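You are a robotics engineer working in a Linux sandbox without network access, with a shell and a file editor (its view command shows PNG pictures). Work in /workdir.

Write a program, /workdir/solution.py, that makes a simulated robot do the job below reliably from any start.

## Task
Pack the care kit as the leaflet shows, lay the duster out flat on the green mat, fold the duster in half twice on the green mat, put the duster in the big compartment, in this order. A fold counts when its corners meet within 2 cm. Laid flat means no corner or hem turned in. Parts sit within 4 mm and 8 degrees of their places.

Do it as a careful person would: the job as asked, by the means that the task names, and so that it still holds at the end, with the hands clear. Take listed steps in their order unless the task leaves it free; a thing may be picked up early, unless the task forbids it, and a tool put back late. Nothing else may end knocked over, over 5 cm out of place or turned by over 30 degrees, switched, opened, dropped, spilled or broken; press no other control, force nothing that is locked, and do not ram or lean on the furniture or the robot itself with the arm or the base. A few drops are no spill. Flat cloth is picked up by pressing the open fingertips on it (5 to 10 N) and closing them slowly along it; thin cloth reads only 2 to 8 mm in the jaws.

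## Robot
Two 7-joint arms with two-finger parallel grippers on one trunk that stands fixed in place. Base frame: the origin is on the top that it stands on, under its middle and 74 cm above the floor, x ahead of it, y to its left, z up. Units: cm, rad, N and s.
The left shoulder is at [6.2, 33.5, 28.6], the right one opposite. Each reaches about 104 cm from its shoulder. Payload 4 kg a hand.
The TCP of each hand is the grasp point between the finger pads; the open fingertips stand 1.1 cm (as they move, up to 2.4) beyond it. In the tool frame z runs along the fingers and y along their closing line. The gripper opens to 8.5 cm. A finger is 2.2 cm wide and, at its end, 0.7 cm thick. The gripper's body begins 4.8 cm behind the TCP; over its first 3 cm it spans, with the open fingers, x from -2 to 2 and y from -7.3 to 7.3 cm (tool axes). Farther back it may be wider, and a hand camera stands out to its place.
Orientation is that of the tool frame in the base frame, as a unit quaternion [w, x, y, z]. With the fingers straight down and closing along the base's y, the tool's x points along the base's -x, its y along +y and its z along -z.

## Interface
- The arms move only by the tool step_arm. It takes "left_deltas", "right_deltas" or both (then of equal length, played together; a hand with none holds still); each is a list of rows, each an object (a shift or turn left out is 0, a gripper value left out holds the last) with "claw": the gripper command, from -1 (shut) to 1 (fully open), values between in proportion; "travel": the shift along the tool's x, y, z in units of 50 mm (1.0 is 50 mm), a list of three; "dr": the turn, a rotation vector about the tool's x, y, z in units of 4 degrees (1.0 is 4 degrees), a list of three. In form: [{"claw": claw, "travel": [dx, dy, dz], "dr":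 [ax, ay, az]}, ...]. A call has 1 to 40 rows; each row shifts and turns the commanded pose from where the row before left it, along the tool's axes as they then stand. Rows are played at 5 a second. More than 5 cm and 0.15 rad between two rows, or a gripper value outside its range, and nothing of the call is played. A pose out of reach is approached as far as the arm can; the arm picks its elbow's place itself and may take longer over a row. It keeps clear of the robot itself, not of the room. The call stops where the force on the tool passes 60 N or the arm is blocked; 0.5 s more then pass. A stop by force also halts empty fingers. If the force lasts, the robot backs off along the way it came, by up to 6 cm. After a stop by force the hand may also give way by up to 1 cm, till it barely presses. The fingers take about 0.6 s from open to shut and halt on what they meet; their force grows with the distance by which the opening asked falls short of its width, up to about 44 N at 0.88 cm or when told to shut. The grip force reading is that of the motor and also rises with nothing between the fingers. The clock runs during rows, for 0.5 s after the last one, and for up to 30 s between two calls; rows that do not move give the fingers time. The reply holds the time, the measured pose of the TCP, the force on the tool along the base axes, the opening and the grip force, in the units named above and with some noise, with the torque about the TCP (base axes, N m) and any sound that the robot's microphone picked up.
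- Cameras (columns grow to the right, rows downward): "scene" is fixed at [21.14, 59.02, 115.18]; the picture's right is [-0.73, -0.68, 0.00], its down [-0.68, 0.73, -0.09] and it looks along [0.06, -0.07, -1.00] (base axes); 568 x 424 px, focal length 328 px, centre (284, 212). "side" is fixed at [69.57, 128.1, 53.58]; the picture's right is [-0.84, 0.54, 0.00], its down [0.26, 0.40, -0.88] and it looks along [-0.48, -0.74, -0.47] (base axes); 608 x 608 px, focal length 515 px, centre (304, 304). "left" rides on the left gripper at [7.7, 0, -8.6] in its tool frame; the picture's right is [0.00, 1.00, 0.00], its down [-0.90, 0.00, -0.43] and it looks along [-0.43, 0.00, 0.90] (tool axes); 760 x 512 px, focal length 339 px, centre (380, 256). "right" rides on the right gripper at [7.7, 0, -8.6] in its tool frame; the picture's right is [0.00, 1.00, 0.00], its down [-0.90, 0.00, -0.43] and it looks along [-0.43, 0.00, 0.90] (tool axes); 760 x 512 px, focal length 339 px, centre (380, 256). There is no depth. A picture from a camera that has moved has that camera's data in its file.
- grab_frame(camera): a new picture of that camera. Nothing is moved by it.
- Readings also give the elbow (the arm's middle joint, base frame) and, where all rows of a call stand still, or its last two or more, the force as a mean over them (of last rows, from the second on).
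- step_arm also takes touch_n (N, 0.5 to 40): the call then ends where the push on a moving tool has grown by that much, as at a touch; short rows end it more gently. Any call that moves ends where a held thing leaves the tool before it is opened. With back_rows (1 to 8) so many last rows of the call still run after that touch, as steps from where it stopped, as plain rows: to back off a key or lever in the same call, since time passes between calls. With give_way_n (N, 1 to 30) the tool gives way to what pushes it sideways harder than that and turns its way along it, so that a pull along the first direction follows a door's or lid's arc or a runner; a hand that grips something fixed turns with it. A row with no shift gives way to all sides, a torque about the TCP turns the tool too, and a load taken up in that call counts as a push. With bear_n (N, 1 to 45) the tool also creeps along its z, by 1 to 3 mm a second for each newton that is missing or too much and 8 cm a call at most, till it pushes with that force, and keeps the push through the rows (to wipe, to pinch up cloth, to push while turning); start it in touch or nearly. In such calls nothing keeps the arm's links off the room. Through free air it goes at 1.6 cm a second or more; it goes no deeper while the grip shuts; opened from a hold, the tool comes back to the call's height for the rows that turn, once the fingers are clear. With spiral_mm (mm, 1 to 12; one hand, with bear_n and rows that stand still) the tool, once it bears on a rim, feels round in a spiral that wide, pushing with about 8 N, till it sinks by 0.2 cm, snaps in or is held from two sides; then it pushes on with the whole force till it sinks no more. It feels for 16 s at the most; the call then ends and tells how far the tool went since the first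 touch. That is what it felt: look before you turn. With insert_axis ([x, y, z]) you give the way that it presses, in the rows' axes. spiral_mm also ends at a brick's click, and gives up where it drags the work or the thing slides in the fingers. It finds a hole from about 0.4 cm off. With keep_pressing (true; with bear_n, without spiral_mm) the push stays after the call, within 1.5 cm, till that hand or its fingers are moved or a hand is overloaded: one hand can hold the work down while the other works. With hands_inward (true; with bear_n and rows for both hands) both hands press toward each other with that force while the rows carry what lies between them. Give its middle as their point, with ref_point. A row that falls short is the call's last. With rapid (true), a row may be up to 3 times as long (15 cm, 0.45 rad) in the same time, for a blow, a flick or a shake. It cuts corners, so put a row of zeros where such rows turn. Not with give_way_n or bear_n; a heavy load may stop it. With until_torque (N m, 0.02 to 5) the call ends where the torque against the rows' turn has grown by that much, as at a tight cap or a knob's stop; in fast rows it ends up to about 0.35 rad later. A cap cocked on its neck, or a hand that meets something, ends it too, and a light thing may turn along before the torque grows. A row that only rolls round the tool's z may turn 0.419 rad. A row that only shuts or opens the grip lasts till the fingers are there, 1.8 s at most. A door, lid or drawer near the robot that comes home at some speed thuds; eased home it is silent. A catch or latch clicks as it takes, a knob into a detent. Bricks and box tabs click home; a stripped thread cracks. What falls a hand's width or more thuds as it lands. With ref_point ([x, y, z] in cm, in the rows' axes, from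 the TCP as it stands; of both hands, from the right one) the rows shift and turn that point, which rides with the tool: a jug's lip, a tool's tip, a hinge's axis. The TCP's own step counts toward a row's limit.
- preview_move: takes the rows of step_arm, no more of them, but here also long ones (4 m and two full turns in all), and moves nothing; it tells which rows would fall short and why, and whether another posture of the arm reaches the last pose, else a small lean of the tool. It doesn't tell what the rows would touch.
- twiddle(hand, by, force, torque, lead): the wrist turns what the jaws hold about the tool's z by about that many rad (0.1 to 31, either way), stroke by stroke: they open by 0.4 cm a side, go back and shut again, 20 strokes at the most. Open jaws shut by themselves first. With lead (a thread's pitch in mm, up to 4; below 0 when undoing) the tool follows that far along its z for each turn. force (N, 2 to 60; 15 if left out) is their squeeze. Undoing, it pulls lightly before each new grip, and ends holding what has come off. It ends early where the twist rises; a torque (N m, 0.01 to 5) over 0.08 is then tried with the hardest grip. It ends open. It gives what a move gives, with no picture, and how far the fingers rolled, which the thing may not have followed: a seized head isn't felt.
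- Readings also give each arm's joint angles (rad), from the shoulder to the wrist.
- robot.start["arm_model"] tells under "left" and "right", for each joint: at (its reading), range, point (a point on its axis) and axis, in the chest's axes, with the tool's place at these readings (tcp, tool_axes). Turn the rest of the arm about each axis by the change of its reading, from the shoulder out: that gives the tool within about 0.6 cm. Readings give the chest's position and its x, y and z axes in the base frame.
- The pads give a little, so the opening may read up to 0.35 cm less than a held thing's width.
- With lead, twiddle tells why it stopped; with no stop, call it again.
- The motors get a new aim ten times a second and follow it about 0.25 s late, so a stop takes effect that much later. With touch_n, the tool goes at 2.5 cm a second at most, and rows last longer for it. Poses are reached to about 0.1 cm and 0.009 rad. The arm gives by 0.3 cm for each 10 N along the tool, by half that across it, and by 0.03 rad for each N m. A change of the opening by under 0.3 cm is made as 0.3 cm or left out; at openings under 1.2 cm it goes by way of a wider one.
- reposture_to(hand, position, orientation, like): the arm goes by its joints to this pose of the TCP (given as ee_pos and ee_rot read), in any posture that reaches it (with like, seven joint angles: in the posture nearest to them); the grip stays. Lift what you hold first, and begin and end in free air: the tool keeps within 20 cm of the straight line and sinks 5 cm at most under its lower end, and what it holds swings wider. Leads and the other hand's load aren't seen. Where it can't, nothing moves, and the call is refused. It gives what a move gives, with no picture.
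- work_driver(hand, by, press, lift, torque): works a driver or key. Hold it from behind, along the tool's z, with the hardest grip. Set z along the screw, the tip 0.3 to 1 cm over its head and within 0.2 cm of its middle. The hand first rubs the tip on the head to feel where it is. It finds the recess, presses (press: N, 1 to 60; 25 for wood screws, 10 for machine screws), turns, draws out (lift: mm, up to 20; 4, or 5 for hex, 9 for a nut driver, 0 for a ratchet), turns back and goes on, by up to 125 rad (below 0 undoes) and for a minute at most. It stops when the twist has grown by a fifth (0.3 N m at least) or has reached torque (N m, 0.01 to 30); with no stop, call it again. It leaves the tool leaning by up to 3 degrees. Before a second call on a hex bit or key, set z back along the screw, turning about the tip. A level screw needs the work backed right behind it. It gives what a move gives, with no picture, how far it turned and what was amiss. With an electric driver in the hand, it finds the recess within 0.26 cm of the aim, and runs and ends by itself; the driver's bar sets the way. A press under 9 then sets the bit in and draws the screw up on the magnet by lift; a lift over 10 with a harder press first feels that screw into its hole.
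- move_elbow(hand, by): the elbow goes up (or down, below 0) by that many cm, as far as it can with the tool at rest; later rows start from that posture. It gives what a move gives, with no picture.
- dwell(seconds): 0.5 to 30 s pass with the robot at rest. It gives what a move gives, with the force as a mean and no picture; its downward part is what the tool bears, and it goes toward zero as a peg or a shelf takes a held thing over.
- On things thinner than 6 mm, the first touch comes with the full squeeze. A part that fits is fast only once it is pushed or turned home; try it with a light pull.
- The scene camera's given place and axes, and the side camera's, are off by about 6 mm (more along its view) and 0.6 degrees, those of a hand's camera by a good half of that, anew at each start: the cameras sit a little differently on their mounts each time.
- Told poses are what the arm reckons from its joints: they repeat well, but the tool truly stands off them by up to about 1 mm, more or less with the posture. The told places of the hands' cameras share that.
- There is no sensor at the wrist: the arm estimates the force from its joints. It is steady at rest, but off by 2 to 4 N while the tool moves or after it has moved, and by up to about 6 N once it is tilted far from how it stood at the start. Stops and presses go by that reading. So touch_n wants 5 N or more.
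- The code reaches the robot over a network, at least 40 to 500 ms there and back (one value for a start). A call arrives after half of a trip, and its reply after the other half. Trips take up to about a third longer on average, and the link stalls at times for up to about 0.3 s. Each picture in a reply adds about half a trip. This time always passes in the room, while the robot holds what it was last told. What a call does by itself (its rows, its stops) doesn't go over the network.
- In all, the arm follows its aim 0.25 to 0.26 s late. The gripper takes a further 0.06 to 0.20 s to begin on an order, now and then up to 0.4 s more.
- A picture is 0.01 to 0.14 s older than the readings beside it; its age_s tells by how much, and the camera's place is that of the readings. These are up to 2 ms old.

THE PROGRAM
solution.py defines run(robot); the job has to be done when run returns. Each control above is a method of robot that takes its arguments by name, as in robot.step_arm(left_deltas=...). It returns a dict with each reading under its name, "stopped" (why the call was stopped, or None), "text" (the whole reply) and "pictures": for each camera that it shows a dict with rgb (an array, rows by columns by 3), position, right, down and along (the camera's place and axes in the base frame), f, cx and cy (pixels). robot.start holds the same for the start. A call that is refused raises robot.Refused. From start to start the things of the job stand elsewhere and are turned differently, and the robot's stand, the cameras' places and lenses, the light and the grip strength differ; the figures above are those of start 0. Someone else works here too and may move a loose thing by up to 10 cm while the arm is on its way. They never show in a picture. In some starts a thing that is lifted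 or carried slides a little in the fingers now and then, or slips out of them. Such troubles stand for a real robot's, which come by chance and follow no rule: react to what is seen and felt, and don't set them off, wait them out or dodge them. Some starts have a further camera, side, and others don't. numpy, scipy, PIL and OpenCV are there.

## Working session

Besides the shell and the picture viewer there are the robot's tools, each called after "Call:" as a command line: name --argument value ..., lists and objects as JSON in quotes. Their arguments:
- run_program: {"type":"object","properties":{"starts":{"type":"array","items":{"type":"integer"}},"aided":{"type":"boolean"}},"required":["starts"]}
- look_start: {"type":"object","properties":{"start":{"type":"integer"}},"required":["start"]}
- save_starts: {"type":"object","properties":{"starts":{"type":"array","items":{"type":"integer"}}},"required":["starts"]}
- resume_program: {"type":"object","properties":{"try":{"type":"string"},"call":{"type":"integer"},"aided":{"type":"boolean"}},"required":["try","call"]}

Start 0 reads:
clock: 0.0
left_ee_pos: [43.45, 45.25, 24.48]
left_ee_rot: [0.001, 0.0, 1.0, 0.0]
left_contact_force: [0.0, 0.0, 0.0]
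left_moment: [0.0, 0.0, 0.0]
left_opening: 8.52
left_gripper_force: 0.0
left_joint angles: [0.346, 0.335, 0.887, 1.78, -0.283, 1.159, -2.513]
left_elbow: [19.7, 28.89, 68.2]
right_ee_pos: [37.51, 2.92, 28.01]
right_ee_rot: [0.0, 0.0, 1.0, 0.0]
right_contact_force: [0.0, 0.0, 0.0]
right_moment: [0.0, 0.0, 0.0]
right_opening: 8.52
right_gripper_force: 0.1
right_joint angles: [0.841, 0.426, -0.01, 1.401, 0.005, 1.314, 2.29]
right_elbow: [18.0, -20.38, 66.89]
chest position: [0.01, -0.01, 28.58]
chest axes: [[1.0, 0.0, 0.0], [0.0, 1.0, 0.0], [0.0, 0.0, 1.0]]
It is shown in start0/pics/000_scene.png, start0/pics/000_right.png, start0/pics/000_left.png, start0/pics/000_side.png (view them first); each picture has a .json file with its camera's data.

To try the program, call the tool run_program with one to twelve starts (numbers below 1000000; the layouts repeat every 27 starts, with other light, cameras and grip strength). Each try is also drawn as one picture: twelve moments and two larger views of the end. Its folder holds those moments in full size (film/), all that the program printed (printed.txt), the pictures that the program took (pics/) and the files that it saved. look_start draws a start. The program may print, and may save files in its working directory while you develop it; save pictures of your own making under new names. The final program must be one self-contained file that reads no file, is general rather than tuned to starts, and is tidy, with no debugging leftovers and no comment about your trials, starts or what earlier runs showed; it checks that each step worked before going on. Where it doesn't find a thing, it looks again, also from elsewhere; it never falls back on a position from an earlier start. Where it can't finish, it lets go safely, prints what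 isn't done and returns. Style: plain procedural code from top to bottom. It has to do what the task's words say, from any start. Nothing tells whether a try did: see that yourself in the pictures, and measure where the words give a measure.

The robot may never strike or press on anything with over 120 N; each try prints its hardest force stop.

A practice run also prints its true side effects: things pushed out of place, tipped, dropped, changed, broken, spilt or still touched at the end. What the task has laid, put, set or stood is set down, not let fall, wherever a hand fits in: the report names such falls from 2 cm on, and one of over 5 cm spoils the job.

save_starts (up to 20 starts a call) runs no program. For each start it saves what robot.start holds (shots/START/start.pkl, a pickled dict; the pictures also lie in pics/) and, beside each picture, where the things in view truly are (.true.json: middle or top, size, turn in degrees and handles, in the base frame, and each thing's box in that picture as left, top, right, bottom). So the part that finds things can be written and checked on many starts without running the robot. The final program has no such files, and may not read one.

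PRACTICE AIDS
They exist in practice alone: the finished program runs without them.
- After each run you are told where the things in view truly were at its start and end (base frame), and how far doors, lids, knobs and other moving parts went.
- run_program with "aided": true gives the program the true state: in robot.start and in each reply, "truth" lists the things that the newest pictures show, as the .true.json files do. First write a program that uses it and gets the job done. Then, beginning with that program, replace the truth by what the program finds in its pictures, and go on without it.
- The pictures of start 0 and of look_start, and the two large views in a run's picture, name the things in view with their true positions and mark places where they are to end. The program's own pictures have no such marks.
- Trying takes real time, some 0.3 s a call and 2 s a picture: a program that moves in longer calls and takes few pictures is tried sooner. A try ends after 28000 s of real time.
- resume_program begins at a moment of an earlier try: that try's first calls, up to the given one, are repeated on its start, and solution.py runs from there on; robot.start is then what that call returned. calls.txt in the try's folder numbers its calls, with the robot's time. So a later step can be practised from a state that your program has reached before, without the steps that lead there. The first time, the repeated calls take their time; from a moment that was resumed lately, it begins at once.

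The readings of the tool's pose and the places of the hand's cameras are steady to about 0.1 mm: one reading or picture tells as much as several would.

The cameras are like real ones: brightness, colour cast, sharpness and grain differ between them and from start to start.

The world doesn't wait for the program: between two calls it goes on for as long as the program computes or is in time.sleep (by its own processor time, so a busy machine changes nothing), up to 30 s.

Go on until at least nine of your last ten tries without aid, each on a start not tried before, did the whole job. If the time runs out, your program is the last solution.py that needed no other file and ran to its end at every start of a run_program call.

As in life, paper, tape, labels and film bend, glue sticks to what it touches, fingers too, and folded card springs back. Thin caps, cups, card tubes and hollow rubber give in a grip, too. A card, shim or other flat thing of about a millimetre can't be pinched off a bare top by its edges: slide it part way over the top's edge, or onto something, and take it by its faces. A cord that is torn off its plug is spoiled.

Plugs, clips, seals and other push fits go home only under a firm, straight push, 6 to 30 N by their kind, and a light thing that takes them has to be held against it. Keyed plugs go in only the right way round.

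```bash
cd /workdir; ls -laR . | head -50; cat start0/pics/*.json; nproc; free -g; python3 -V; pip list 2>/dev/null
```

```text
.:
total 16
drwxr-xr-x  4 agent agent 4096 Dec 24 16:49 .
drwxr-xr-x 22 root  root  4096 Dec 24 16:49 ..
drwxr-xr-x  2 agent agent 4096 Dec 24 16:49 pics
drwxr-xr-x  3 agent agent 4096 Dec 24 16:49 start0

./pics:
total 8
drwxr-xr-x 2 agent agent 4096 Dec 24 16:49 .
drwxr-xr-x 4 agent agent 4096 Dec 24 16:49 ..

./start0:
total 12
drwxr-xr-x 3 agent agent 4096 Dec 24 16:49 .
drwxr-xr-x 4 agent agent 4096 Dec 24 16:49 ..
drwxr-xr-x 2 agent agent 4096 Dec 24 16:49 pics

./start0/pics:
total 1636
drwxr-xr-x 2 agent agent   4096 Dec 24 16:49 .
drwxr-xr-x 3 agent agent   4096 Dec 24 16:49 ..
-rw-r--r-- 1 agent agent    192 Jan  1  1970 000_left.json
-rw-r--r-- 1 agent agent 364635 Jan  1  1970 000_left.png
-rw-r--r-- 1 agent agent    192 Jan  1  1970 000_right.json
-rw-r--r-- 1 agent agent 388865 Jan  1  1970 000_right.png
-rw-r--r-- 1 agent agent    195 Jan  1  1970 000_scene.json
-rw-r--r-- 1 agent agent 398762 Jan  1  1970 000_scene.png
-rw-r--r-- 1 agent agent    194 Jan  1  1970 000_side.json
-rw-r--r-- 1 agent agent 489791 Jan  1  1970 000_side.png
{"position": [35.79, 45.34, 33.1], "right": [-0.0005, 1.0, 0.0016], "down": [0.9016, -0.0003, 0.4328], "along": [0.4328, 0.0016, -0.9016], "f": 338.9, "cx": 380.0, "cy": 256.0, "age_s": 0.026}{"position": [29.81, 2.82, 36.71], "right": [-0.0002, 1.0, 0.0014], "down": [0.9025, -0.0004, 0.4309], "along": [0.4309, 0.0013, -0.9025], "f": 338.9, "cx": 380.0, "cy": 256.0, "age_s": 0.033}{"position": [21.14, 59.02, 115.18], "right": [-0.7343, -0.6788, 0.0], "down": [-0.676, 0.7312, -0.091], "along": [0.0618, -0.0668, -0.9959], "f": 328.0, "cx": 284.0, "cy": 212.0, "age_s": 0.041}{"position": [69.57, 128.1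, 53.58], "right": [-0.8392, 0.5438, 0.0], "down": [0.2575, 0.3974, -0.8808], "along": [-0.479, -0.7391, -0.4735], "f": 515.3, "cx": 304.0, "cy": 304.0, "age_s": 0.023}2
               total        used        free      shared  buff/cache   available
Mem:               3           0           3           0           0           3
Swap:              0           0           0
Python 3.13.15
```

View /workdir/start0/pics/000_scene.png

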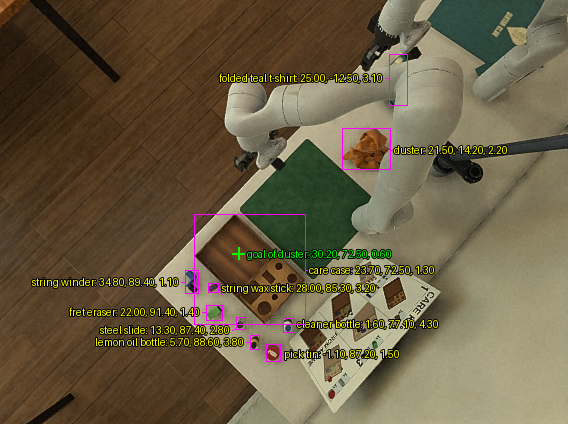

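View /workdir/start0/pics/000_right.png

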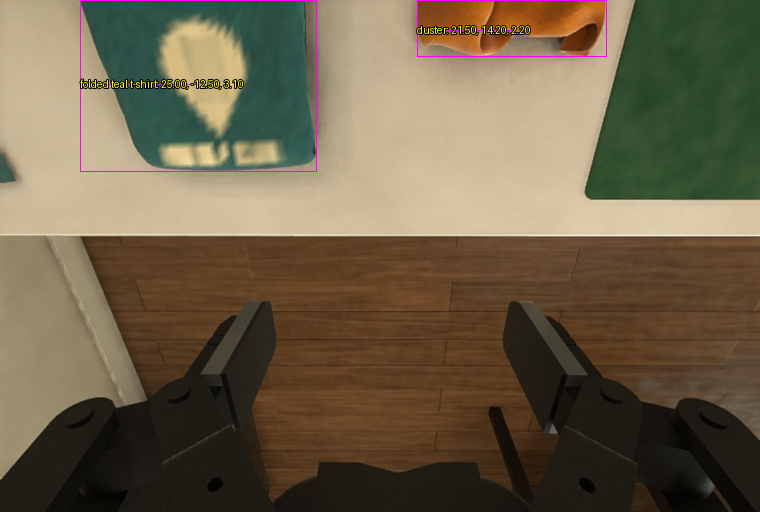

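View /workdir/start0/pics/000_left.png

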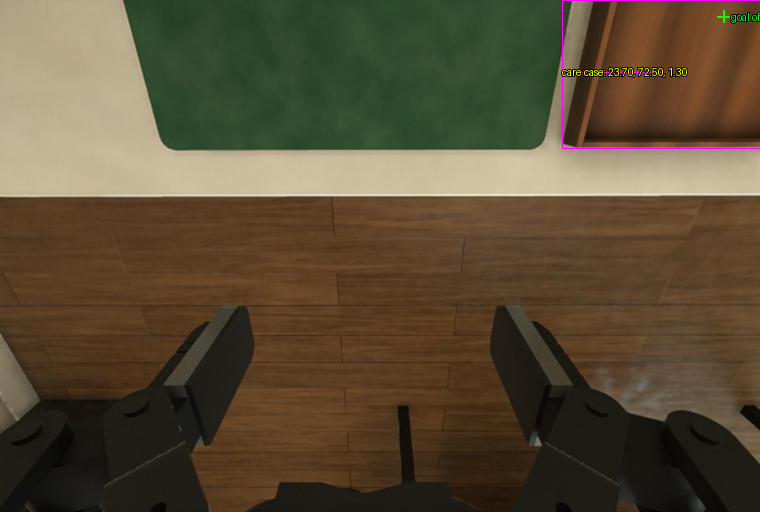

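View /workdir/start0/pics/000_side.png

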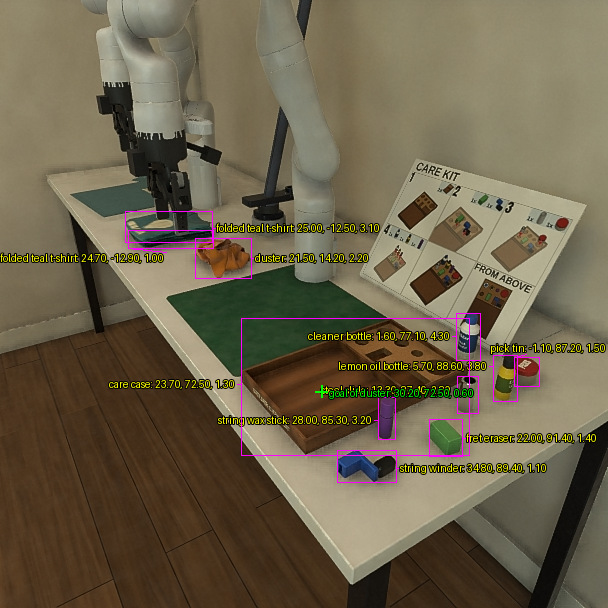

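Call:
save_starts --starts '[0,1,2,3,4,5,6,7,8,9,10,11,12,13,14,15,16,17,18,19]'

```text
shots/0: start.pkl, pics/000_scene.true.json, pics/000_right.true.json, pics/000_left.true.json, pics/000_side.true.json
shots/1: start.pkl, pics/000_scene.true.json, pics/000_right.true.json, pics/000_left.true.json, pics/000_side.true.json
shots/2: start.pkl, pics/000_scene.true.json, pics/000_right.true.json, pics/000_left.true.json, pics/000_side.true.json
shots/3: start.pkl, pics/000_scene.true.json, pics/000_right.true.json, pics/000_left.true.json, pics/000_side.true.json
shots/4: start.pkl, pics/000_scene.true.json, pics/000_right.true.json, pics/000_left.true.json, pics/000_side.true.json
shots/5: start.pkl, pics/000_scene.true.json, pics/000_right.true.json, pics/000_left.true.json, pics/000_side.true.json
shots/6: start.pkl, pics/000_scene.true.json, pics/000_right.true.json, pics/000_left.true.json, pics/000_side.true.json
shots/7: start.pkl, pics/000_scene.true.json, pics/000_right.true.json, pics/000_left.true.json, pics/000_side.true.json
shots/8: start.pkl, pics/000_scene.true.json, pics/000_right.true.json, pics/000_left.true.json, pics/000_side.true.json
shots/9: start.pkl, pics/000_scene.true.json, pics/000_right.true.json, pics/000_left.true.json, pics/000_side.true.json
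shots/10: start.pkl, pics/000_scene.true.json, pics/000_right.true.json, pics/000_left.true.json, pics/000_side.true.json
shots/11: start.pkl, pics/000_scene.true.json, pics/000_right.true.json, pics/000_left.true.json, pics/000_side.true.json
shots/12: start.pkl, pics/000_scene.true.json, pics/000_right.true.json, pics/000_left.true.json, pics/000_side.true.json
shots/13: start.pkl, pics/000_scene.true.json, pics/000_right.true.json, pics/000_left.true.json, pics/000_side.true.json
shots/14: start.pkl, pics/000_scene.true.json, pics/000_right.true.json, pics/000_left.true.json, pics/000_side.true.json
shots/15: start.pkl, pics/000_scene.true.json, pics/000_right.true.json, pics/000_left.true.json, pics/000_side.true.json
shots/16: start.pkl, pics/000_scene.true.json, pics/000_right.true.json, pics/000_left.true.json, pics/000_side.true.json
shots/17: start.pkl, pics/000_scene.true.json, pics/000_right.true.json, pics/000_left.true.json, pics/000_side.true.json
shots/18: start.pkl, pics/000_scene.true.json, pics/000_right.true.json, pics/000_left.true.json, pics/000_side.true.json
shots/19: start.pkl, pics/000_scene.true.json, pics/000_right.true.json, pics/000_left.true.json, pics/000_side.true.json
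```

```bash
cd /workdir; ls -R shots | head -40; ls pics | head; python3 -c "
import numpy, scipy, cv2, PIL; print(numpy.__version__, scipy.__version__, cv2.__version__, PIL.__version__)"; python3 -c "import matplotlib"; which gcc g++ cc clang; python3 -c "import mujoco"; python3 -c "import numba"
```

```text
shots:
0
1
10
11
12
13
14
15
16
17
18
19
2
3
4
5
6
7
8
9

shots/0:
pics
start.pkl

shots/0/pics:
000_left.json
000_left.png
000_left.true.json
000_right.json
000_right.png
000_right.true.json
000_scene.json
000_scene.png
000_scene.true.json
000_side.json
000_side.png
000_side.true.json

2.3.5 1.16.1 4.12.0 12.3.0Traceback (most recent call last):
  File "<string>", line 1, in <module>
    import matplotlib
ModuleNotFoundError: No module named 'matplotlib'
which: no gcc in (/usr/local/sbin:/usr/local/bin:/usr/sbin:/usr/bin:/sbin:/bin)
which: no g++ in (/usr/local/sbin:/usr/local/bin:/usr/sbin:/usr/bin:/sbin:/bin)
which: no cc in (/usr/local/sbin:/usr/local/bin:/usr/sbin:/usr/bin:/sbin:/bin)
which: no clang in (/usr/local/sbin:/usr/local/bin:/usr/sbin:/usr/bin:/sbin:/bin)
Traceback (most recent call last):
  File "<string>", line 1, in <module>
    import numba
ModuleNotFoundError: No module named 'numba'
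```

Call:
save_starts --starts '[20,21,22,23,24,25,26]'

```text
shots/20: start.pkl, pics/000_scene.true.json, pics/000_right.true.json, pics/000_left.true.json, pics/000_side.true.json
shots/21: start.pkl, pics/000_scene.true.json, pics/000_right.true.json, pics/000_left.true.json, pics/000_side.true.json
shots/22: start.pkl, pics/000_scene.true.json, pics/000_right.true.json, pics/000_left.true.json, pics/000_side.true.json
shots/23: start.pkl, pics/000_scene.true.json, pics/000_right.true.json, pics/000_left.true.json, pics/000_side.true.json
shots/24: start.pkl, pics/000_scene.true.json, pics/000_right.true.json, pics/000_left.true.json, pics/000_side.true.json
shots/25: start.pkl, pics/000_scene.true.json, pics/000_right.true.json, pics/000_left.true.json, pics/000_side.true.json
shots/26: start.pkl, pics/000_scene.true.json, pics/000_right.true.json, pics/000_left.true.json, pics/000_side.true.json
```

```bash
cd /workdir; cat shots/0/pics/000_scene.true.json; echo; python3 -c "
import pickle
s=pickle.load(open('shots/0/start.pkl','rb'))
for k,v in s.items():
    if k=='pictures':
        for c,p in v.items(): print(c,{a:(b if a!='rgb' else b.shape) for a,b in p.items()})
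    else: print(k,repr(v))
"
```

```text
{"time_s": 0.0, "things": [{"name": "string wax stick", "centre": [28.0, 85.3, 3.2], "size": [2.0, 2.0, 6.4], "yaw": -8.0, "tilt": 0, "foot_top_z": [0.0, 6.4], "box": [208, 283, 218, 292]}, {"name": "cleaner bottle", "centre": [1.6, 77.1, 4.3], "size": [3.2, 3.2, 8.5], "yaw": 76.0, "tilt": 0, "foot_top_z": [0.0, 8.5], "box": [283, 318, 293, 332]}, {"name": "lemon oil bottle", "centre": [5.7, 88.6, 3.8], "size": [2.6, 2.6, 7.5], "yaw": -151.0, "tilt": 0, "foot_top_z": [0.0, 7.5], "box": [250, 335, 259, 349]}, {"name": "pick tin", "centre": [-1.1, 87.2, 1.5], "size": [4.7, 4.7, 3.0], "yaw": -167.0, "tilt": 0, "foot_top_z": [0.0, 3.0], "box": [266, 344, 280, 361]}, {"name": "steel slide", "centre": [13.3, 87.4, 2.8], "size": [2.4, 2.3, 5.5], "yaw": 107.0, "tilt": 0, "foot_top_z": [0.0, 5.5], "box": [236, 317, 245, 329]}, {"name": "fret eraser", "centre": [22.0, 91.4, 1.4], "size": [2.4, 4.4, 2.8], "yaw": -10.0, "tilt": 0, "foot_top_z": [0.0, 2.8], "box": [206, 305, 222, 320]}, {"name": "string winder", "centre": [34.8, 89.4, 1.1], "size": [6.8, 4.8, 2.2], "yaw": -178.0, "tilt": 0, "foot_top_z": [0.0, 2.2], "box": [185, 270, 198, 293]}, {"name": "duster", "centre": [21.5, 14.2, 2.2], "corners": [[26.0, 6.8, 0.5], [26.8, 22.1, 0.1], [16.3, 18.4, 1.3], [13.5, 9.9, 0.7]], "top_z": 7.2, "own_corners": [[13.5, 9.9, 0.7], [17.9, 16.8, 0.1], [26.8, 22.1, 0.1], [19.4, 5.5, 0.1]], "lies_open": 0.19, "box": [342, 128, 390, 169]}, {"name": "green mat", "top": [22.7, 43.0, 0.2], "size": [35.6, 36.0], "yaw": 90.0}, {"name": "big compartment", "top": [30.2, 72.5, 0.6], "size": [19.0, 19.0], "yaw": 90.0}, {"name": "folded teal t-shirt", "centre": [25.0, -12.5, 3.1], "size": [18.9, 22.9, 2.1], "yaw": 91.0, "tilt": 0, "foot_top_z": [1.8, 4.3], "box":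 [389, 54, 407, 105]}, {"name": "folded teal t-shirt", "centre": [24.7, -12.9, 1.0], "size": [18.9, 22.9, 2.1], "yaw": 89.0, "tilt": 0, "foot_top_z": [-0.2, 2.2]}, {"name": "care case", "centre": [23.7, 72.5, 1.3], "size": [20.0, 33.0, 2.6], "yaw": 90.0, "tilt": 0, "foot_top_z": [0.0, 2.6], "box": [194, 214, 305, 324]}]}
stopped None
text 'clock: 0.0\nleft_ee_pos: [43.45, 45.25, 24.48]\nleft_ee_rot: [0.001, 0.0, 1.0, 0.0]\nleft_contact_force: [0.0, 0.0, 0.0]\nleft_moment: [0.0, 0.0, 0.0]\nleft_opening: 8.52\nleft_gripper_force: 0.0\nleft_joint angles: [0.346, 0.335, 0.887, 1.78, -0.283, 1.159, -2.513]\nleft_elbow: [19.7, 28.89, 68.2]\nright_ee_pos: [37.51, 2.92, 28.01]\nright_ee_rot: [0.0, 0.0, 1.0, 0.0]\nright_contact_force: [0.0, 0.0, 0.0]\nright_moment: [0.0, 0.0, 0.0]\nright_opening: 8.52\nright_gripper_force: 0.1\nright_joint angles: [0.841, 0.426, -0.01, 1.401, 0.005, 1.314, 2.29]\nright_elbow: [18.0, -20.38, 66.89]\nchest position: [0.01, -0.01, 28.58]\nchest axes: [[1.0, 0.0, 0.0], [0.0, 1.0, 0.0], [0.0, 0.0, 1.0]]'
clock 0.0
left_ee_pos [43.45, 45.25, 24.48]
left_ee_rot [0.001, 0.0, 1.0, 0.0]
left_contact_force [0.0, 0.0, 0.0]
left_moment [0.0, 0.0, 0.0]
left_opening 8.52
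left_gripper_force 0.0
left_joint angles [0.346, 0.335, 0.887, 1.78, -0.283, 1.159, -2.513]
left_elbow [19.7, 28.89, 68.2]
right_ee_pos [37.51, 2.92, 28.01]
right_ee_rot [0.0, 0.0, 1.0, 0.0]
right_contact_force [0.0, 0.0, 0.0]
right_moment [0.0, 0.0, 0.0]
right_opening 8.52
right_gripper_force 0.1
right_joint angles [0.841, 0.426, -0.01, 1.401, 0.005, 1.314, 2.29]
right_elbow [18.0, -20.38, 66.89]
chest position [0.01, -0.01, 28.58]
chest axes [[1.0, 0.0, 0.0], [0.0, 1.0, 0.0], [0.0, 0.0, 1.0]]
scene {'position': array([ 21.14,  59.02, 115.18]), 'right': array([-0.7343, -0.6788,  0.    ]), 'down': array([-0.676 ,  0.7312, -0.091 ]), 'along': array([ 0.0618, -0.0668, -0.9959]), 'f': 328.0, 'cx': 284.0, 'cy': 212.0, 'age_s': 0.041, 'rgb': (424, 568, 3)}
right {'position': array([29.81,  2.82, 36.71]), 'right': array([-2.0e-04,  1.0e+00,  1.4e-03]), 'down': array([ 9.025e-01, -4.000e-04,  4.309e-01]), 'along': array([ 0.4309,  0.0013, -0.9025]), 'f': 338.9, 'cx': 380.0, 'cy': 256.0, 'age_s': 0.033, 'rgb': (512, 760, 3)}
left {'position': array([35.79, 45.34, 33.1 ]), 'right': array([-5.0e-04,  1.0e+00,  1.6e-03]), 'down': array([ 9.016e-01, -3.000e-04,  4.328e-01]), 'along': array([ 0.4328,  0.0016, -0.9016]), 'f': 338.9, 'cx': 380.0, 'cy': 256.0, 'age_s': 0.026, 'rgb': (512, 760, 3)}
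side {'position': array([ 69.57, 128.1 ,  53.58]), 'right': array([-0.8392,  0.5438,  0.    ]), 'down': array([ 0.2575,  0.3974, -0.8808]), 'along': array([-0.479 , -0.7391, -0.4735]), 'f': 515.3, 'cx': 304.0, 'cy': 304.0, 'age_s': 0.023, 'rgb': (608, 608, 3)}
arm_model {'left': {'at': [0.34627, 0.33528, 0.8875, 1.77971, -0.28309, 1.1582, -2.51293], 'range': [[-3.05433, 3.05433], [-2.19911, 2.19911], [-3.05433, 3.05433], [0.03491, 2.53073], [-3.05433, 3.05433], [-2.04204, 2.04204], [-3.05433, 3.05433]], 'point': [[6.0, 33.0, -12.83], [6.18, 33.51, 0.0], [12.91, 31.76, 19.87], [19.72, 28.87, 39.57], [35.49, 39.56, 31.09], [43.36, 45.26, 26.87], [43.41, 45.25, 10.12]], 'axis': [[0.0, 0.0, -1.0], [0.3394, 0.9406, 0.0], [0.3094, -0.1117, 0.9443], [-0.4746, 0.8424, 0.2551], [0.7419, 0.5388, -0.3991], [-0.588, 0.8089, -0.0011], [0.0024, 0.0004, -1.0]], 'slides': [False, False, False, False, False, False, False], 'tcp': [43.44, 45.25, -4.08], 'tool_axes': [[-1.0, 0.0, -0.0024], [0.0, 1.0, 0.0004], [0.0024, 0.0004, -1.0]]}, 'right': {'at': [0.84073, 0.42534, -0.01065, 1.40132, 0.00489, 1.31441, 2.28952], 'range': [[-3.05433, 3.05433], [-2.19911, 2.19911], [-3.05433, 3.05433], [0.03491, 2.53073], [-3.05433, 3.05433], [-2.04204, 2.04204], [-3.05433, 3.05433]], 'point': [[6.0, -33.0, -12.83], [6.4, -33.36, 0.0], [12.66, -27.32, 19.17], [17.97, -20.43, 38.33], [30.78, -4.84, 33.06], [37.51, 2.89, 30.38], [37.51, 2.9, 13.64]], 'axis': [[0.0, 0.0, 1.0], [-0.7451, 0.6669, 0.0], [-0.2751, -0.3074, -0.9109], [-0.7516, 0.6596, 0.0044], [-0.6373, -0.7279, 0.253], [-0.7524, 0.6587, -0.0002], [-0.0006, -0.0003, 1.0]], 'slides': [False, False, False, False, False, False, False], 'tcp': [37.52, 2.91, -0.57], 'tool_axes': [[-1.0, 0.0003, -0.0006], [0.0003, 1.0, 0.0003], [0.0006, 0.0003, -1.0]]}}
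```

```bash
cd /workdir; python3 -c "
import json,pickle,glob,os
for s in range(27):
    st=pickle.load(open(f'shots/{s}/start.pkl','rb'))
    print('---',s,list(st['pictures']), st['left_ee_pos'],st['right_ee_pos'],st['chest position'], st['arm_model']['left']['point'][0],st['arm_model']['right']['point'][0])
    p=st['pictures']['scene']; print('  scene',p['position'],p['along'],p['f'],p['rgb'].shape, st['pictures']['left']['f'],st['pictures']['left']['rgb'].shape)
    th={}
    for f in glob.glob(f'shots/{s}/pics/*.true.json'):
        for t in json.load(open(f))['things']: th[t['name']]=t
    for n,t in sorted(th.items()):
        print('   ',n,t.get('centre',t.get('top')),t.get('size'),t.get('yaw'),t.get('lies_open',''))
" > layouts.txt; head -150 layouts.txt
```

```text
--- 0 ['scene', 'right', 'left', 'side'] [43.45, 45.25, 24.48] [37.51, 2.92, 28.01] [0.01, -0.01, 28.58] [6.0, 33.0, -12.83] [6.0, -33.0, -12.83]
  scene [ 21.14  59.02 115.18] [ 0.0618 -0.0668 -0.9959] 328.0 (424, 568, 3) 338.9 (512, 760, 3)
    big compartment [30.2, 72.5, 0.6] [19.0, 19.0] 90.0 
    care case [23.7, 72.5, 1.3] [20.0, 33.0, 2.6] 90.0 
    cleaner bottle [1.6, 77.1, 4.3] [3.2, 3.2, 8.5] 76.0 
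    duster [21.5, 14.2, 2.2] None None 0.19
    folded teal t-shirt [24.7, -12.9, 1.0] [18.9, 22.9, 2.1] 89.0 
    fret eraser [22.0, 91.4, 1.4] [2.4, 4.4, 2.8] -10.0 
    green mat [22.7, 43.0, 0.2] [35.6, 36.0] 90.0 
    lemon oil bottle [5.7, 88.6, 3.8] [2.6, 2.6, 7.5] -151.0 
    pick tin [-1.1, 87.2, 1.5] [4.7, 4.7, 3.0] -167.0 
    steel slide [13.3, 87.4, 2.8] [2.4, 2.3, 5.5] 107.0 
    string wax stick [28.0, 85.3, 3.2] [2.0, 2.0, 6.4] -8.0 
    string winder [34.8, 89.4, 1.1] [6.8, 4.8, 2.2] -178.0 
--- 1 ['scene', 'right', 'left', 'side'] [40.17, 49.68, 30.35] [37.6, 0.92, 26.65] [0.0, -0.0, 28.56] [6.0, 33.0, -12.83] [6.0, -33.0, -12.83]
  scene [ 42.7   48.58 112.94] [-0.1509  0.0542 -0.9871] 441.6 (424, 568, 3) 338.9 (512, 760, 3)
    big compartment [25.2, 72.5, 0.6] [19.0, 19.0] 90.0 
    care case [18.7, 72.5, 1.3] [20.0, 33.0, 2.6] 90.0 
    cleaner bottle [-5.5, 83.9, 4.3] [3.2, 3.2, 8.5] -74.0 
    duster [20.9, 14.8, 2.3] None None 0.21
    folded teal t-shirt [19.7, -12.9, 1.0] [18.9, 22.9, 2.1] 89.0 
    fret eraser [20.6, 97.4, 1.4] [2.4, 4.4, 2.8] 137.0 
    green mat [17.7, 43.0, 0.2] [35.6, 36.0] 90.0 
    lemon oil bottle [32.3, 96.5, 3.8] [2.6, 2.6, 7.5] -24.0 
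    pick tin [5.5, 87.5, 1.5] [4.7, 4.7, 3.0] -25.0 
    steel slide [12.1, 92.8, 2.8] [2.4, 2.3, 5.5] -87.0 
    string wax stick [11.3, 97.1, 3.2] [2.0, 2.0, 6.4] -39.0 
    string winder [20.3, 88.8, 1.1] [6.8, 4.8, 2.2] -173.0 
--- 2 ['scene', 'right', 'left', 'side'] [6.47, 80.12, 26.22] [37.46, 3.4, 29.44] [-0.0, 0.0, 28.58] [6.0, 33.0, -12.83] [6.0, -33.0, -12.83]
  scene [ 46.09  88.44 111.8 ] [-0.1874 -0.256  -0.9483] 360.7 (424, 568, 3) 338.9 (512, 760, 3)
    big compartment [25.2, 77.5, 0.6] [19.0, 19.0] 90.0 
    care case [18.7, 77.5, 1.3] [20.0, 33.0, 2.6] 90.0 
    cleaner bottle [-3.2, 95.6, 4.3] [3.2, 3.2, 8.5] 31.0 
    duster [26.6, 16.5, 2.2] None None 0.2
    folded teal t-shirt [19.7, -7.9, 1.0] [18.9, 22.9, 2.1] 89.0 
    fret eraser [8.5, 99.2, 1.4] [2.4, 4.4, 2.8] -104.0 
    green mat [17.7, 48.0, 0.2] [35.6, 36.0] 90.0 
    leaflet [-13.9, 59.7, 13.3] [42.0, 19.3, 26.5] 85.0 
    lemon oil bottle [18.8, 93.0, 3.8] [2.6, 2.6, 7.5] 83.0 
    pick tin [12.0, 92.4, 1.5] [4.7, 4.7, 3.0] 27.0 
    steel slide [24.1, 97.7, 2.8] [2.4, 2.3, 5.5] -95.0 
    string wax stick [37.8, 91.0, 3.2] [2.0, 2.0, 6.4] 4.0 
    string winder [32.9, 99.2, 1.1] [6.8, 4.8, 2.2] 172.0 
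--- 3 ['scene', 'right', 'left', 'side'] [6.38, 80.09, 27.76] [37.53, 1.99, 26.48] [-0.0, -0.01, 28.57] [6.0, 33.0, -12.83] [6.0, -33.0, -12.83]
  scene [ 46.33  54.7  112.46] [-0.1801 -0.0272 -0.9833] 457.4 (424, 568, 3) 338.9 (512, 760, 3)
    big compartment [30.2, 72.5, 0.6] [19.0, 19.0] 90.0 
    care case [23.7, 72.5, 1.3] [20.0, 33.0, 2.6] 90.0 
    cleaner bottle [2.7, 84.4, 4.3] [3.2, 3.2, 8.5] -70.0 
    duster [29.1, 12.0, 2.3] None None 0.2
    folded teal t-shirt [24.7, -12.9, 1.0] [18.9, 22.9, 2.1] 89.0 
    fret eraser [28.2, 90.1, 1.4] [2.4, 4.4, 2.8] -70.0 
    green mat [22.7, 43.0, 0.2] [35.6, 36.0] 90.0 
    leaflet [-12.1, 67.0, 13.3] [42.0, 19.3, 26.5] 89.0 
    lemon oil bottle [10.5, 96.0, 3.8] [2.6, 2.6, 7.5] 105.0 
    pick tin [21.5, 87.2, 1.5] [4.7, 4.7, 3.0] 87.0 
    steel slide [15.1, 92.9, 2.8] [2.4, 2.3, 5.5] 88.0 
    string wax stick [16.0, 87.8, 3.2] [2.0, 2.0, 6.4] 7.0 
    string winder [39.1, 91.7, 1.1] [6.8, 4.8, 2.2] 58.0 
--- 4 ['scene', 'right', 'left', 'side'] [6.24, 67.66, 35.14] [37.4, 4.02, 26.0] [0.0, -0.01, 28.57] [6.0, 33.0, -12.83] [6.0, -33.0, -12.83]
  scene [ 53.31  41.21 109.61] [-0.2109  0.1465 -0.9665] 352.9 (424, 568, 3) 338.9 (512, 760, 3)
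    big compartment [30.2, 72.5, 0.6] [19.0, 19.0] 90.0 
    care case [23.7, 72.5, 1.3] [20.0, 33.0, 2.6] 90.0 
    cleaner bottle [12.6, 87.4, 4.3] [3.2, 3.2, 8.5] -90.0 
    duster [33.4, 13.4, 2.0] None None 0.22
    folded teal t-shirt [24.7, -12.9, 1.0] [18.9, 22.9, 2.1] 89.0 
    fret eraser [27.1, 85.8, 1.4] [2.4, 4.4, 2.8] 90.0 
    green mat [22.7, 43.0, 0.2] [35.6, 36.0] 90.0 
    leaflet [-10.3, 69.3, 13.3] [42.0, 19.3, 26.5] 89.0 
    lemon oil bottle [35.0, 97.3, 3.8] [2.6, 2.6, 7.5] 161.0 
    pick tin [20.3, 89.6, 1.5] [4.7, 4.7, 3.0] 109.0 
    steel slide [8.6, 95.1, 2.8] [2.4, 2.3, 5.5] -39.0 
    string wax stick [26.2, 94.6, 3.2] [2.0, 2.0, 6.4] -139.0 
    string winder [38.0, 88.4, 1.1] [6.8, 4.8, 2.2] -98.0 
--- 5 ['scene', 'right', 'left', 'side'] [20.33, 77.73, 25.37] [37.34, 4.57, 33.2] [-0.01, 0.0, 28.59] [6.0, 33.0, -12.83] [6.0, -33.0, -12.83]
  scene [ 55.12  71.13 114.58] [-0.1416 -0.1093 -0.9839] 369.3 (424, 568, 3) 338.9 (512, 760, 3)
    big compartment [30.2, 72.5, 0.6] [19.0, 19.0] 90.0 
    care case [23.7, 72.5, 1.3] [20.0, 33.0, 2.6] 90.0 
    cleaner bottle [5.5, 88.9, 4.3] [3.2, 3.2, 8.5] -45.0 
    duster [22.7, 15.2, 2.2] None None 0.23
    folded teal t-shirt [24.7, -12.9, 1.0] [18.9, 22.9, 2.1] 89.0 
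    fret eraser [-4.8, 88.5, 1.4] [2.4, 4.4, 2.8] 64.0 
    green mat [22.7, 43.0, 0.2] [35.6, 36.0] 90.0 
    leaflet [-9.5, 60.1, 13.3] [42.0, 19.3, 26.5] 85.0 
    lemon oil bottle [8.4, 94.9, 3.8] [2.6, 2.6, 7.5] -82.0 
    pick tin [22.9, 88.5, 1.5] [4.7, 4.7, 3.0] -11.0 
    steel slide [17.0, 93.7, 2.8] [2.4, 2.3, 5.5] -153.0 
    string wax stick [41.3, 96.2, 3.2] [2.0, 2.0, 6.4] -179.0 
    string winder [38.9, 88.1, 1.1] [6.8, 4.8, 2.2] -20.0 
--- 6 ['scene', 'right', 'left', 'side'] [6.53, 80.22, 26.49] [37.21, 5.82, 34.62] [0.01, 0.02, 28.57] [6.0, 33.0, -12.83] [6.0, -33.0, -12.83]
  scene [ 43.42  41.08 115.8 ] [-0.0545  0.147  -0.9876] 334.1 (424, 568, 3) 338.9 (512, 760, 3)
    big compartment [30.2, 72.5, 0.6] [19.0, 19.0] 90.0 
    care case [23.7, 72.5, 1.3] [20.0, 33.0, 2.6] 90.0 
    cleaner bottle [30.4, 88.5, 4.3] [3.2, 3.2, 8.5] 44.0 
    duster [24.7, 13.6, 2.3] None None 0.2
    folded teal t-shirt [24.7, -12.9, 1.0] [18.9, 22.9, 2.1] 89.0 
    fret eraser [7.9, 96.2, 1.4] [2.4, 4.4, 2.8] -170.0 
    green mat [22.7, 43.0, 0.2] [35.6, 36.0] 90.0 
    leaflet [-12.8, 64.3, 13.3] [42.0, 19.3, 26.5] 89.0 
    lemon oil bottle [5.2, 88.8, 3.8] [2.6, 2.6, 7.5] -57.0 
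    pick tin [22.1, 88.5, 1.5] [4.7, 4.7, 3.0] 106.0 
    steel slide [12.6, 93.7, 2.8] [2.4, 2.3, 5.5] -65.0 
    string wax stick [39.6, 85.6, 3.2] [2.0, 2.0, 6.4] -10.0 
    string winder [38.5, 92.6, 1.1] [6.8, 4.8, 2.2] -22.0 
--- 7 ['scene', 'right', 'left', 'side'] [6.27, 67.7, 34.89] [37.61, 0.15, 28.53] [0.02, 0.02, 28.57] [6.0, 33.0, -12.83] [6.0, -33.0, -12.83]
  scene [ 57.3   45.02 111.1 ] [-0.2586  0.0383 -0.9652] 466.8 (424, 568, 3) 338.9 (512, 760, 3)
    big compartment [30.2, 67.5, 0.6] [19.0, 19.0] 90.0 
    care case [23.7, 67.5, 1.3] [20.0, 33.0, 2.6] 90.0 
    cleaner bottle [3.8, 83.5, 4.3] [3.2, 3.2, 8.5] 11.0 
    duster [26.1, 9.9, 2.3] None None 0.2
    folded teal t-shirt [24.7, -17.9, 1.0] [18.9, 22.9, 2.1] 89.0 
    fret eraser [24.4, 81.5, 1.4] [2.4, 4.4, 2.8] 139.0 
    green mat [22.7, 38.0, 0.2] [35.6, 36.0] 90.0 
    leaflet [-10.9, 62.1, 13.3] [42.0, 19.3, 26.5] 88.0 
    lemon oil bottle [13.9, 89.2, 3.8] [2.6, 2.6, 7.5] 61.0 
    pick tin [18.0, 82.9, 1.5] [4.7, 4.7, 3.0] -179.0 
    steel slide [43.8, 76.6, 2.8] [2.4, 2.3, 5.5] -18.0 
    string wax stick [19.3, 90.3, 3.2] [2.0, 2.0, 6.4] -130.0 
    string winder [38.0, 88.0, 1.1] [6.8, 4.8, 2.2] 66.0 
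--- 8 ['scene', 'right', 'left', 'side'] [47.85, 58.82, 25.25] [37.53, 1.29, 32.08] [-0.03, 0.01, 28.57] [6.0, 33.0, -12.83] [6.0, -33.0, -12.83]
  scene [ 52.63  48.81 112.46] [-0.221   0.0515 -0.9739] 475.6 (424, 568, 3) 338.9 (512, 760, 3)
    big compartment [30.2, 72.5, 0.6] [19.0, 19.0] 90.0 
    care case [23.7, 72.5, 1.3] [20.0, 33.0, 2.6] 90.0 
    cleaner bottle [13.5, 88.6, 4.3] [3.2, 3.2, 8.5] -116.0 
    duster [27.8, 12.0, 2.7] None None 0.18
    folded teal t-shirt [24.7, -12.9, 1.0] [18.9, 22.9, 2.1] 89.0 
    fret eraser [24.7, 86.3, 1.4] [2.4, 4.4, 2.8] 92.0 
    green mat [22.7, 43.0, 0.2] [35.6, 36.0] 90.0 
    lemon oil bottle [17.9, 94.6, 3.8] [2.6, 2.6, 7.5] 54.0 
    pick tin [0.4, 86.2, 1.5] [4.7, 4.7, 3.0] -55.0 
    steel slide [25.0, 93.0, 2.8] [2.4, 2.3, 5.5] -115.0 
    string wax stick [33.6, 86.8, 3.2] [2.0, 2.0, 6.4] 63.0 
    string winder [37.9, 93.8, 1.1] [6.8, 4.8, 2.2] -173.0 
--- 9 ['scene', 'right', 'left', 'side'] [49.84, 51.69, 30.7] [36.99, 6.76, 22.18] [0.01, -0.0, 28.56] [6.0, 33.0, -12.83] [6.0, -33.0, -12.83]
  scene [ 17.59  28.15 110.96] [ 0.0874  0.2588 -0.962 ] 394.8 (424, 568, 3) 338.9 (512, 760, 3)
    big compartment [25.2, 72.5, 0.6] [19.0, 19.0] 90.0 
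    cleaner bottle [-13.5, 83.5, 4.3] [3.2, 3.2, 8.5] 21.0 
    duster [25.0, 10.6, 2.2] None None 0.2
    folded teal t-shirt [19.7, -12.9, 1.0] [18.9, 22.9, 2.1] 89.0 
    fret eraser [19.2, 88.5, 1.4] [2.4, 4.4, 2.8] -17.0 
    green mat [17.7, 43.0, 0.2] [35.6, 36.0] 90.0 
    lemon oil bottle [2.8, 86.8, 3.8] [2.6, 2.6, 7.5] -94.0 
    pick tin [12.9, 86.9, 1.5] [4.7, 4.7, 3.0] 168.0 
    steel slide [6.6, 92.3, 2.8] [2.4, 2.3, 5.5] 64.0 
    string wax stick [14.2, 96.0, 3.2] [2.0, 2.0, 6.4] -104.0 
    string winder [33.4, 91.6, 1.1] [6.8, 4.8, 2.2] 22.0 
--- 10 ['scene', 'right', 'left', 'side'] [6.51, 80.19, 30.65] [37.21, 5.69, 29.12] [-0.0, -0.01, 28.57] [6.0, 33.0, -12.83] [6.0, -33.0, -12.83]
  scene [ 47.56  58.37 109.46] [-0.1646 -0.0676 -0.984 ] 436.0 (424, 568, 3) 338.9 (512, 760, 3)
    big compartment [30.2, 72.5, 0.6] [19.0, 19.0] 90.0 
    care case [23.7, 72.5, 1.3] [20.0, 33.0, 2.6] 90.0 
    cleaner bottle [39.5, 96.8, 4.3] [3.2, 3.2, 8.5] 110.0 
```

```bash
cd /workdir; python3 -c "
import cv2,numpy as np
ims=[cv2.imread(f'shots/{s}/pics/000_scene.png') for s in range(27)]
print(set(i.shape for i in ims))
for k in range(3):
    rows=[np.hstack([cv2.resize(i,(568,424)) for i in ims[k*9+r*3:k*9+r*3+3]]) for r in range(3)]
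    cv2.imwrite(f'/tmp/m{k}.png',np.vstack(rows))
"
```

```text
{(424, 568, 3)}
```

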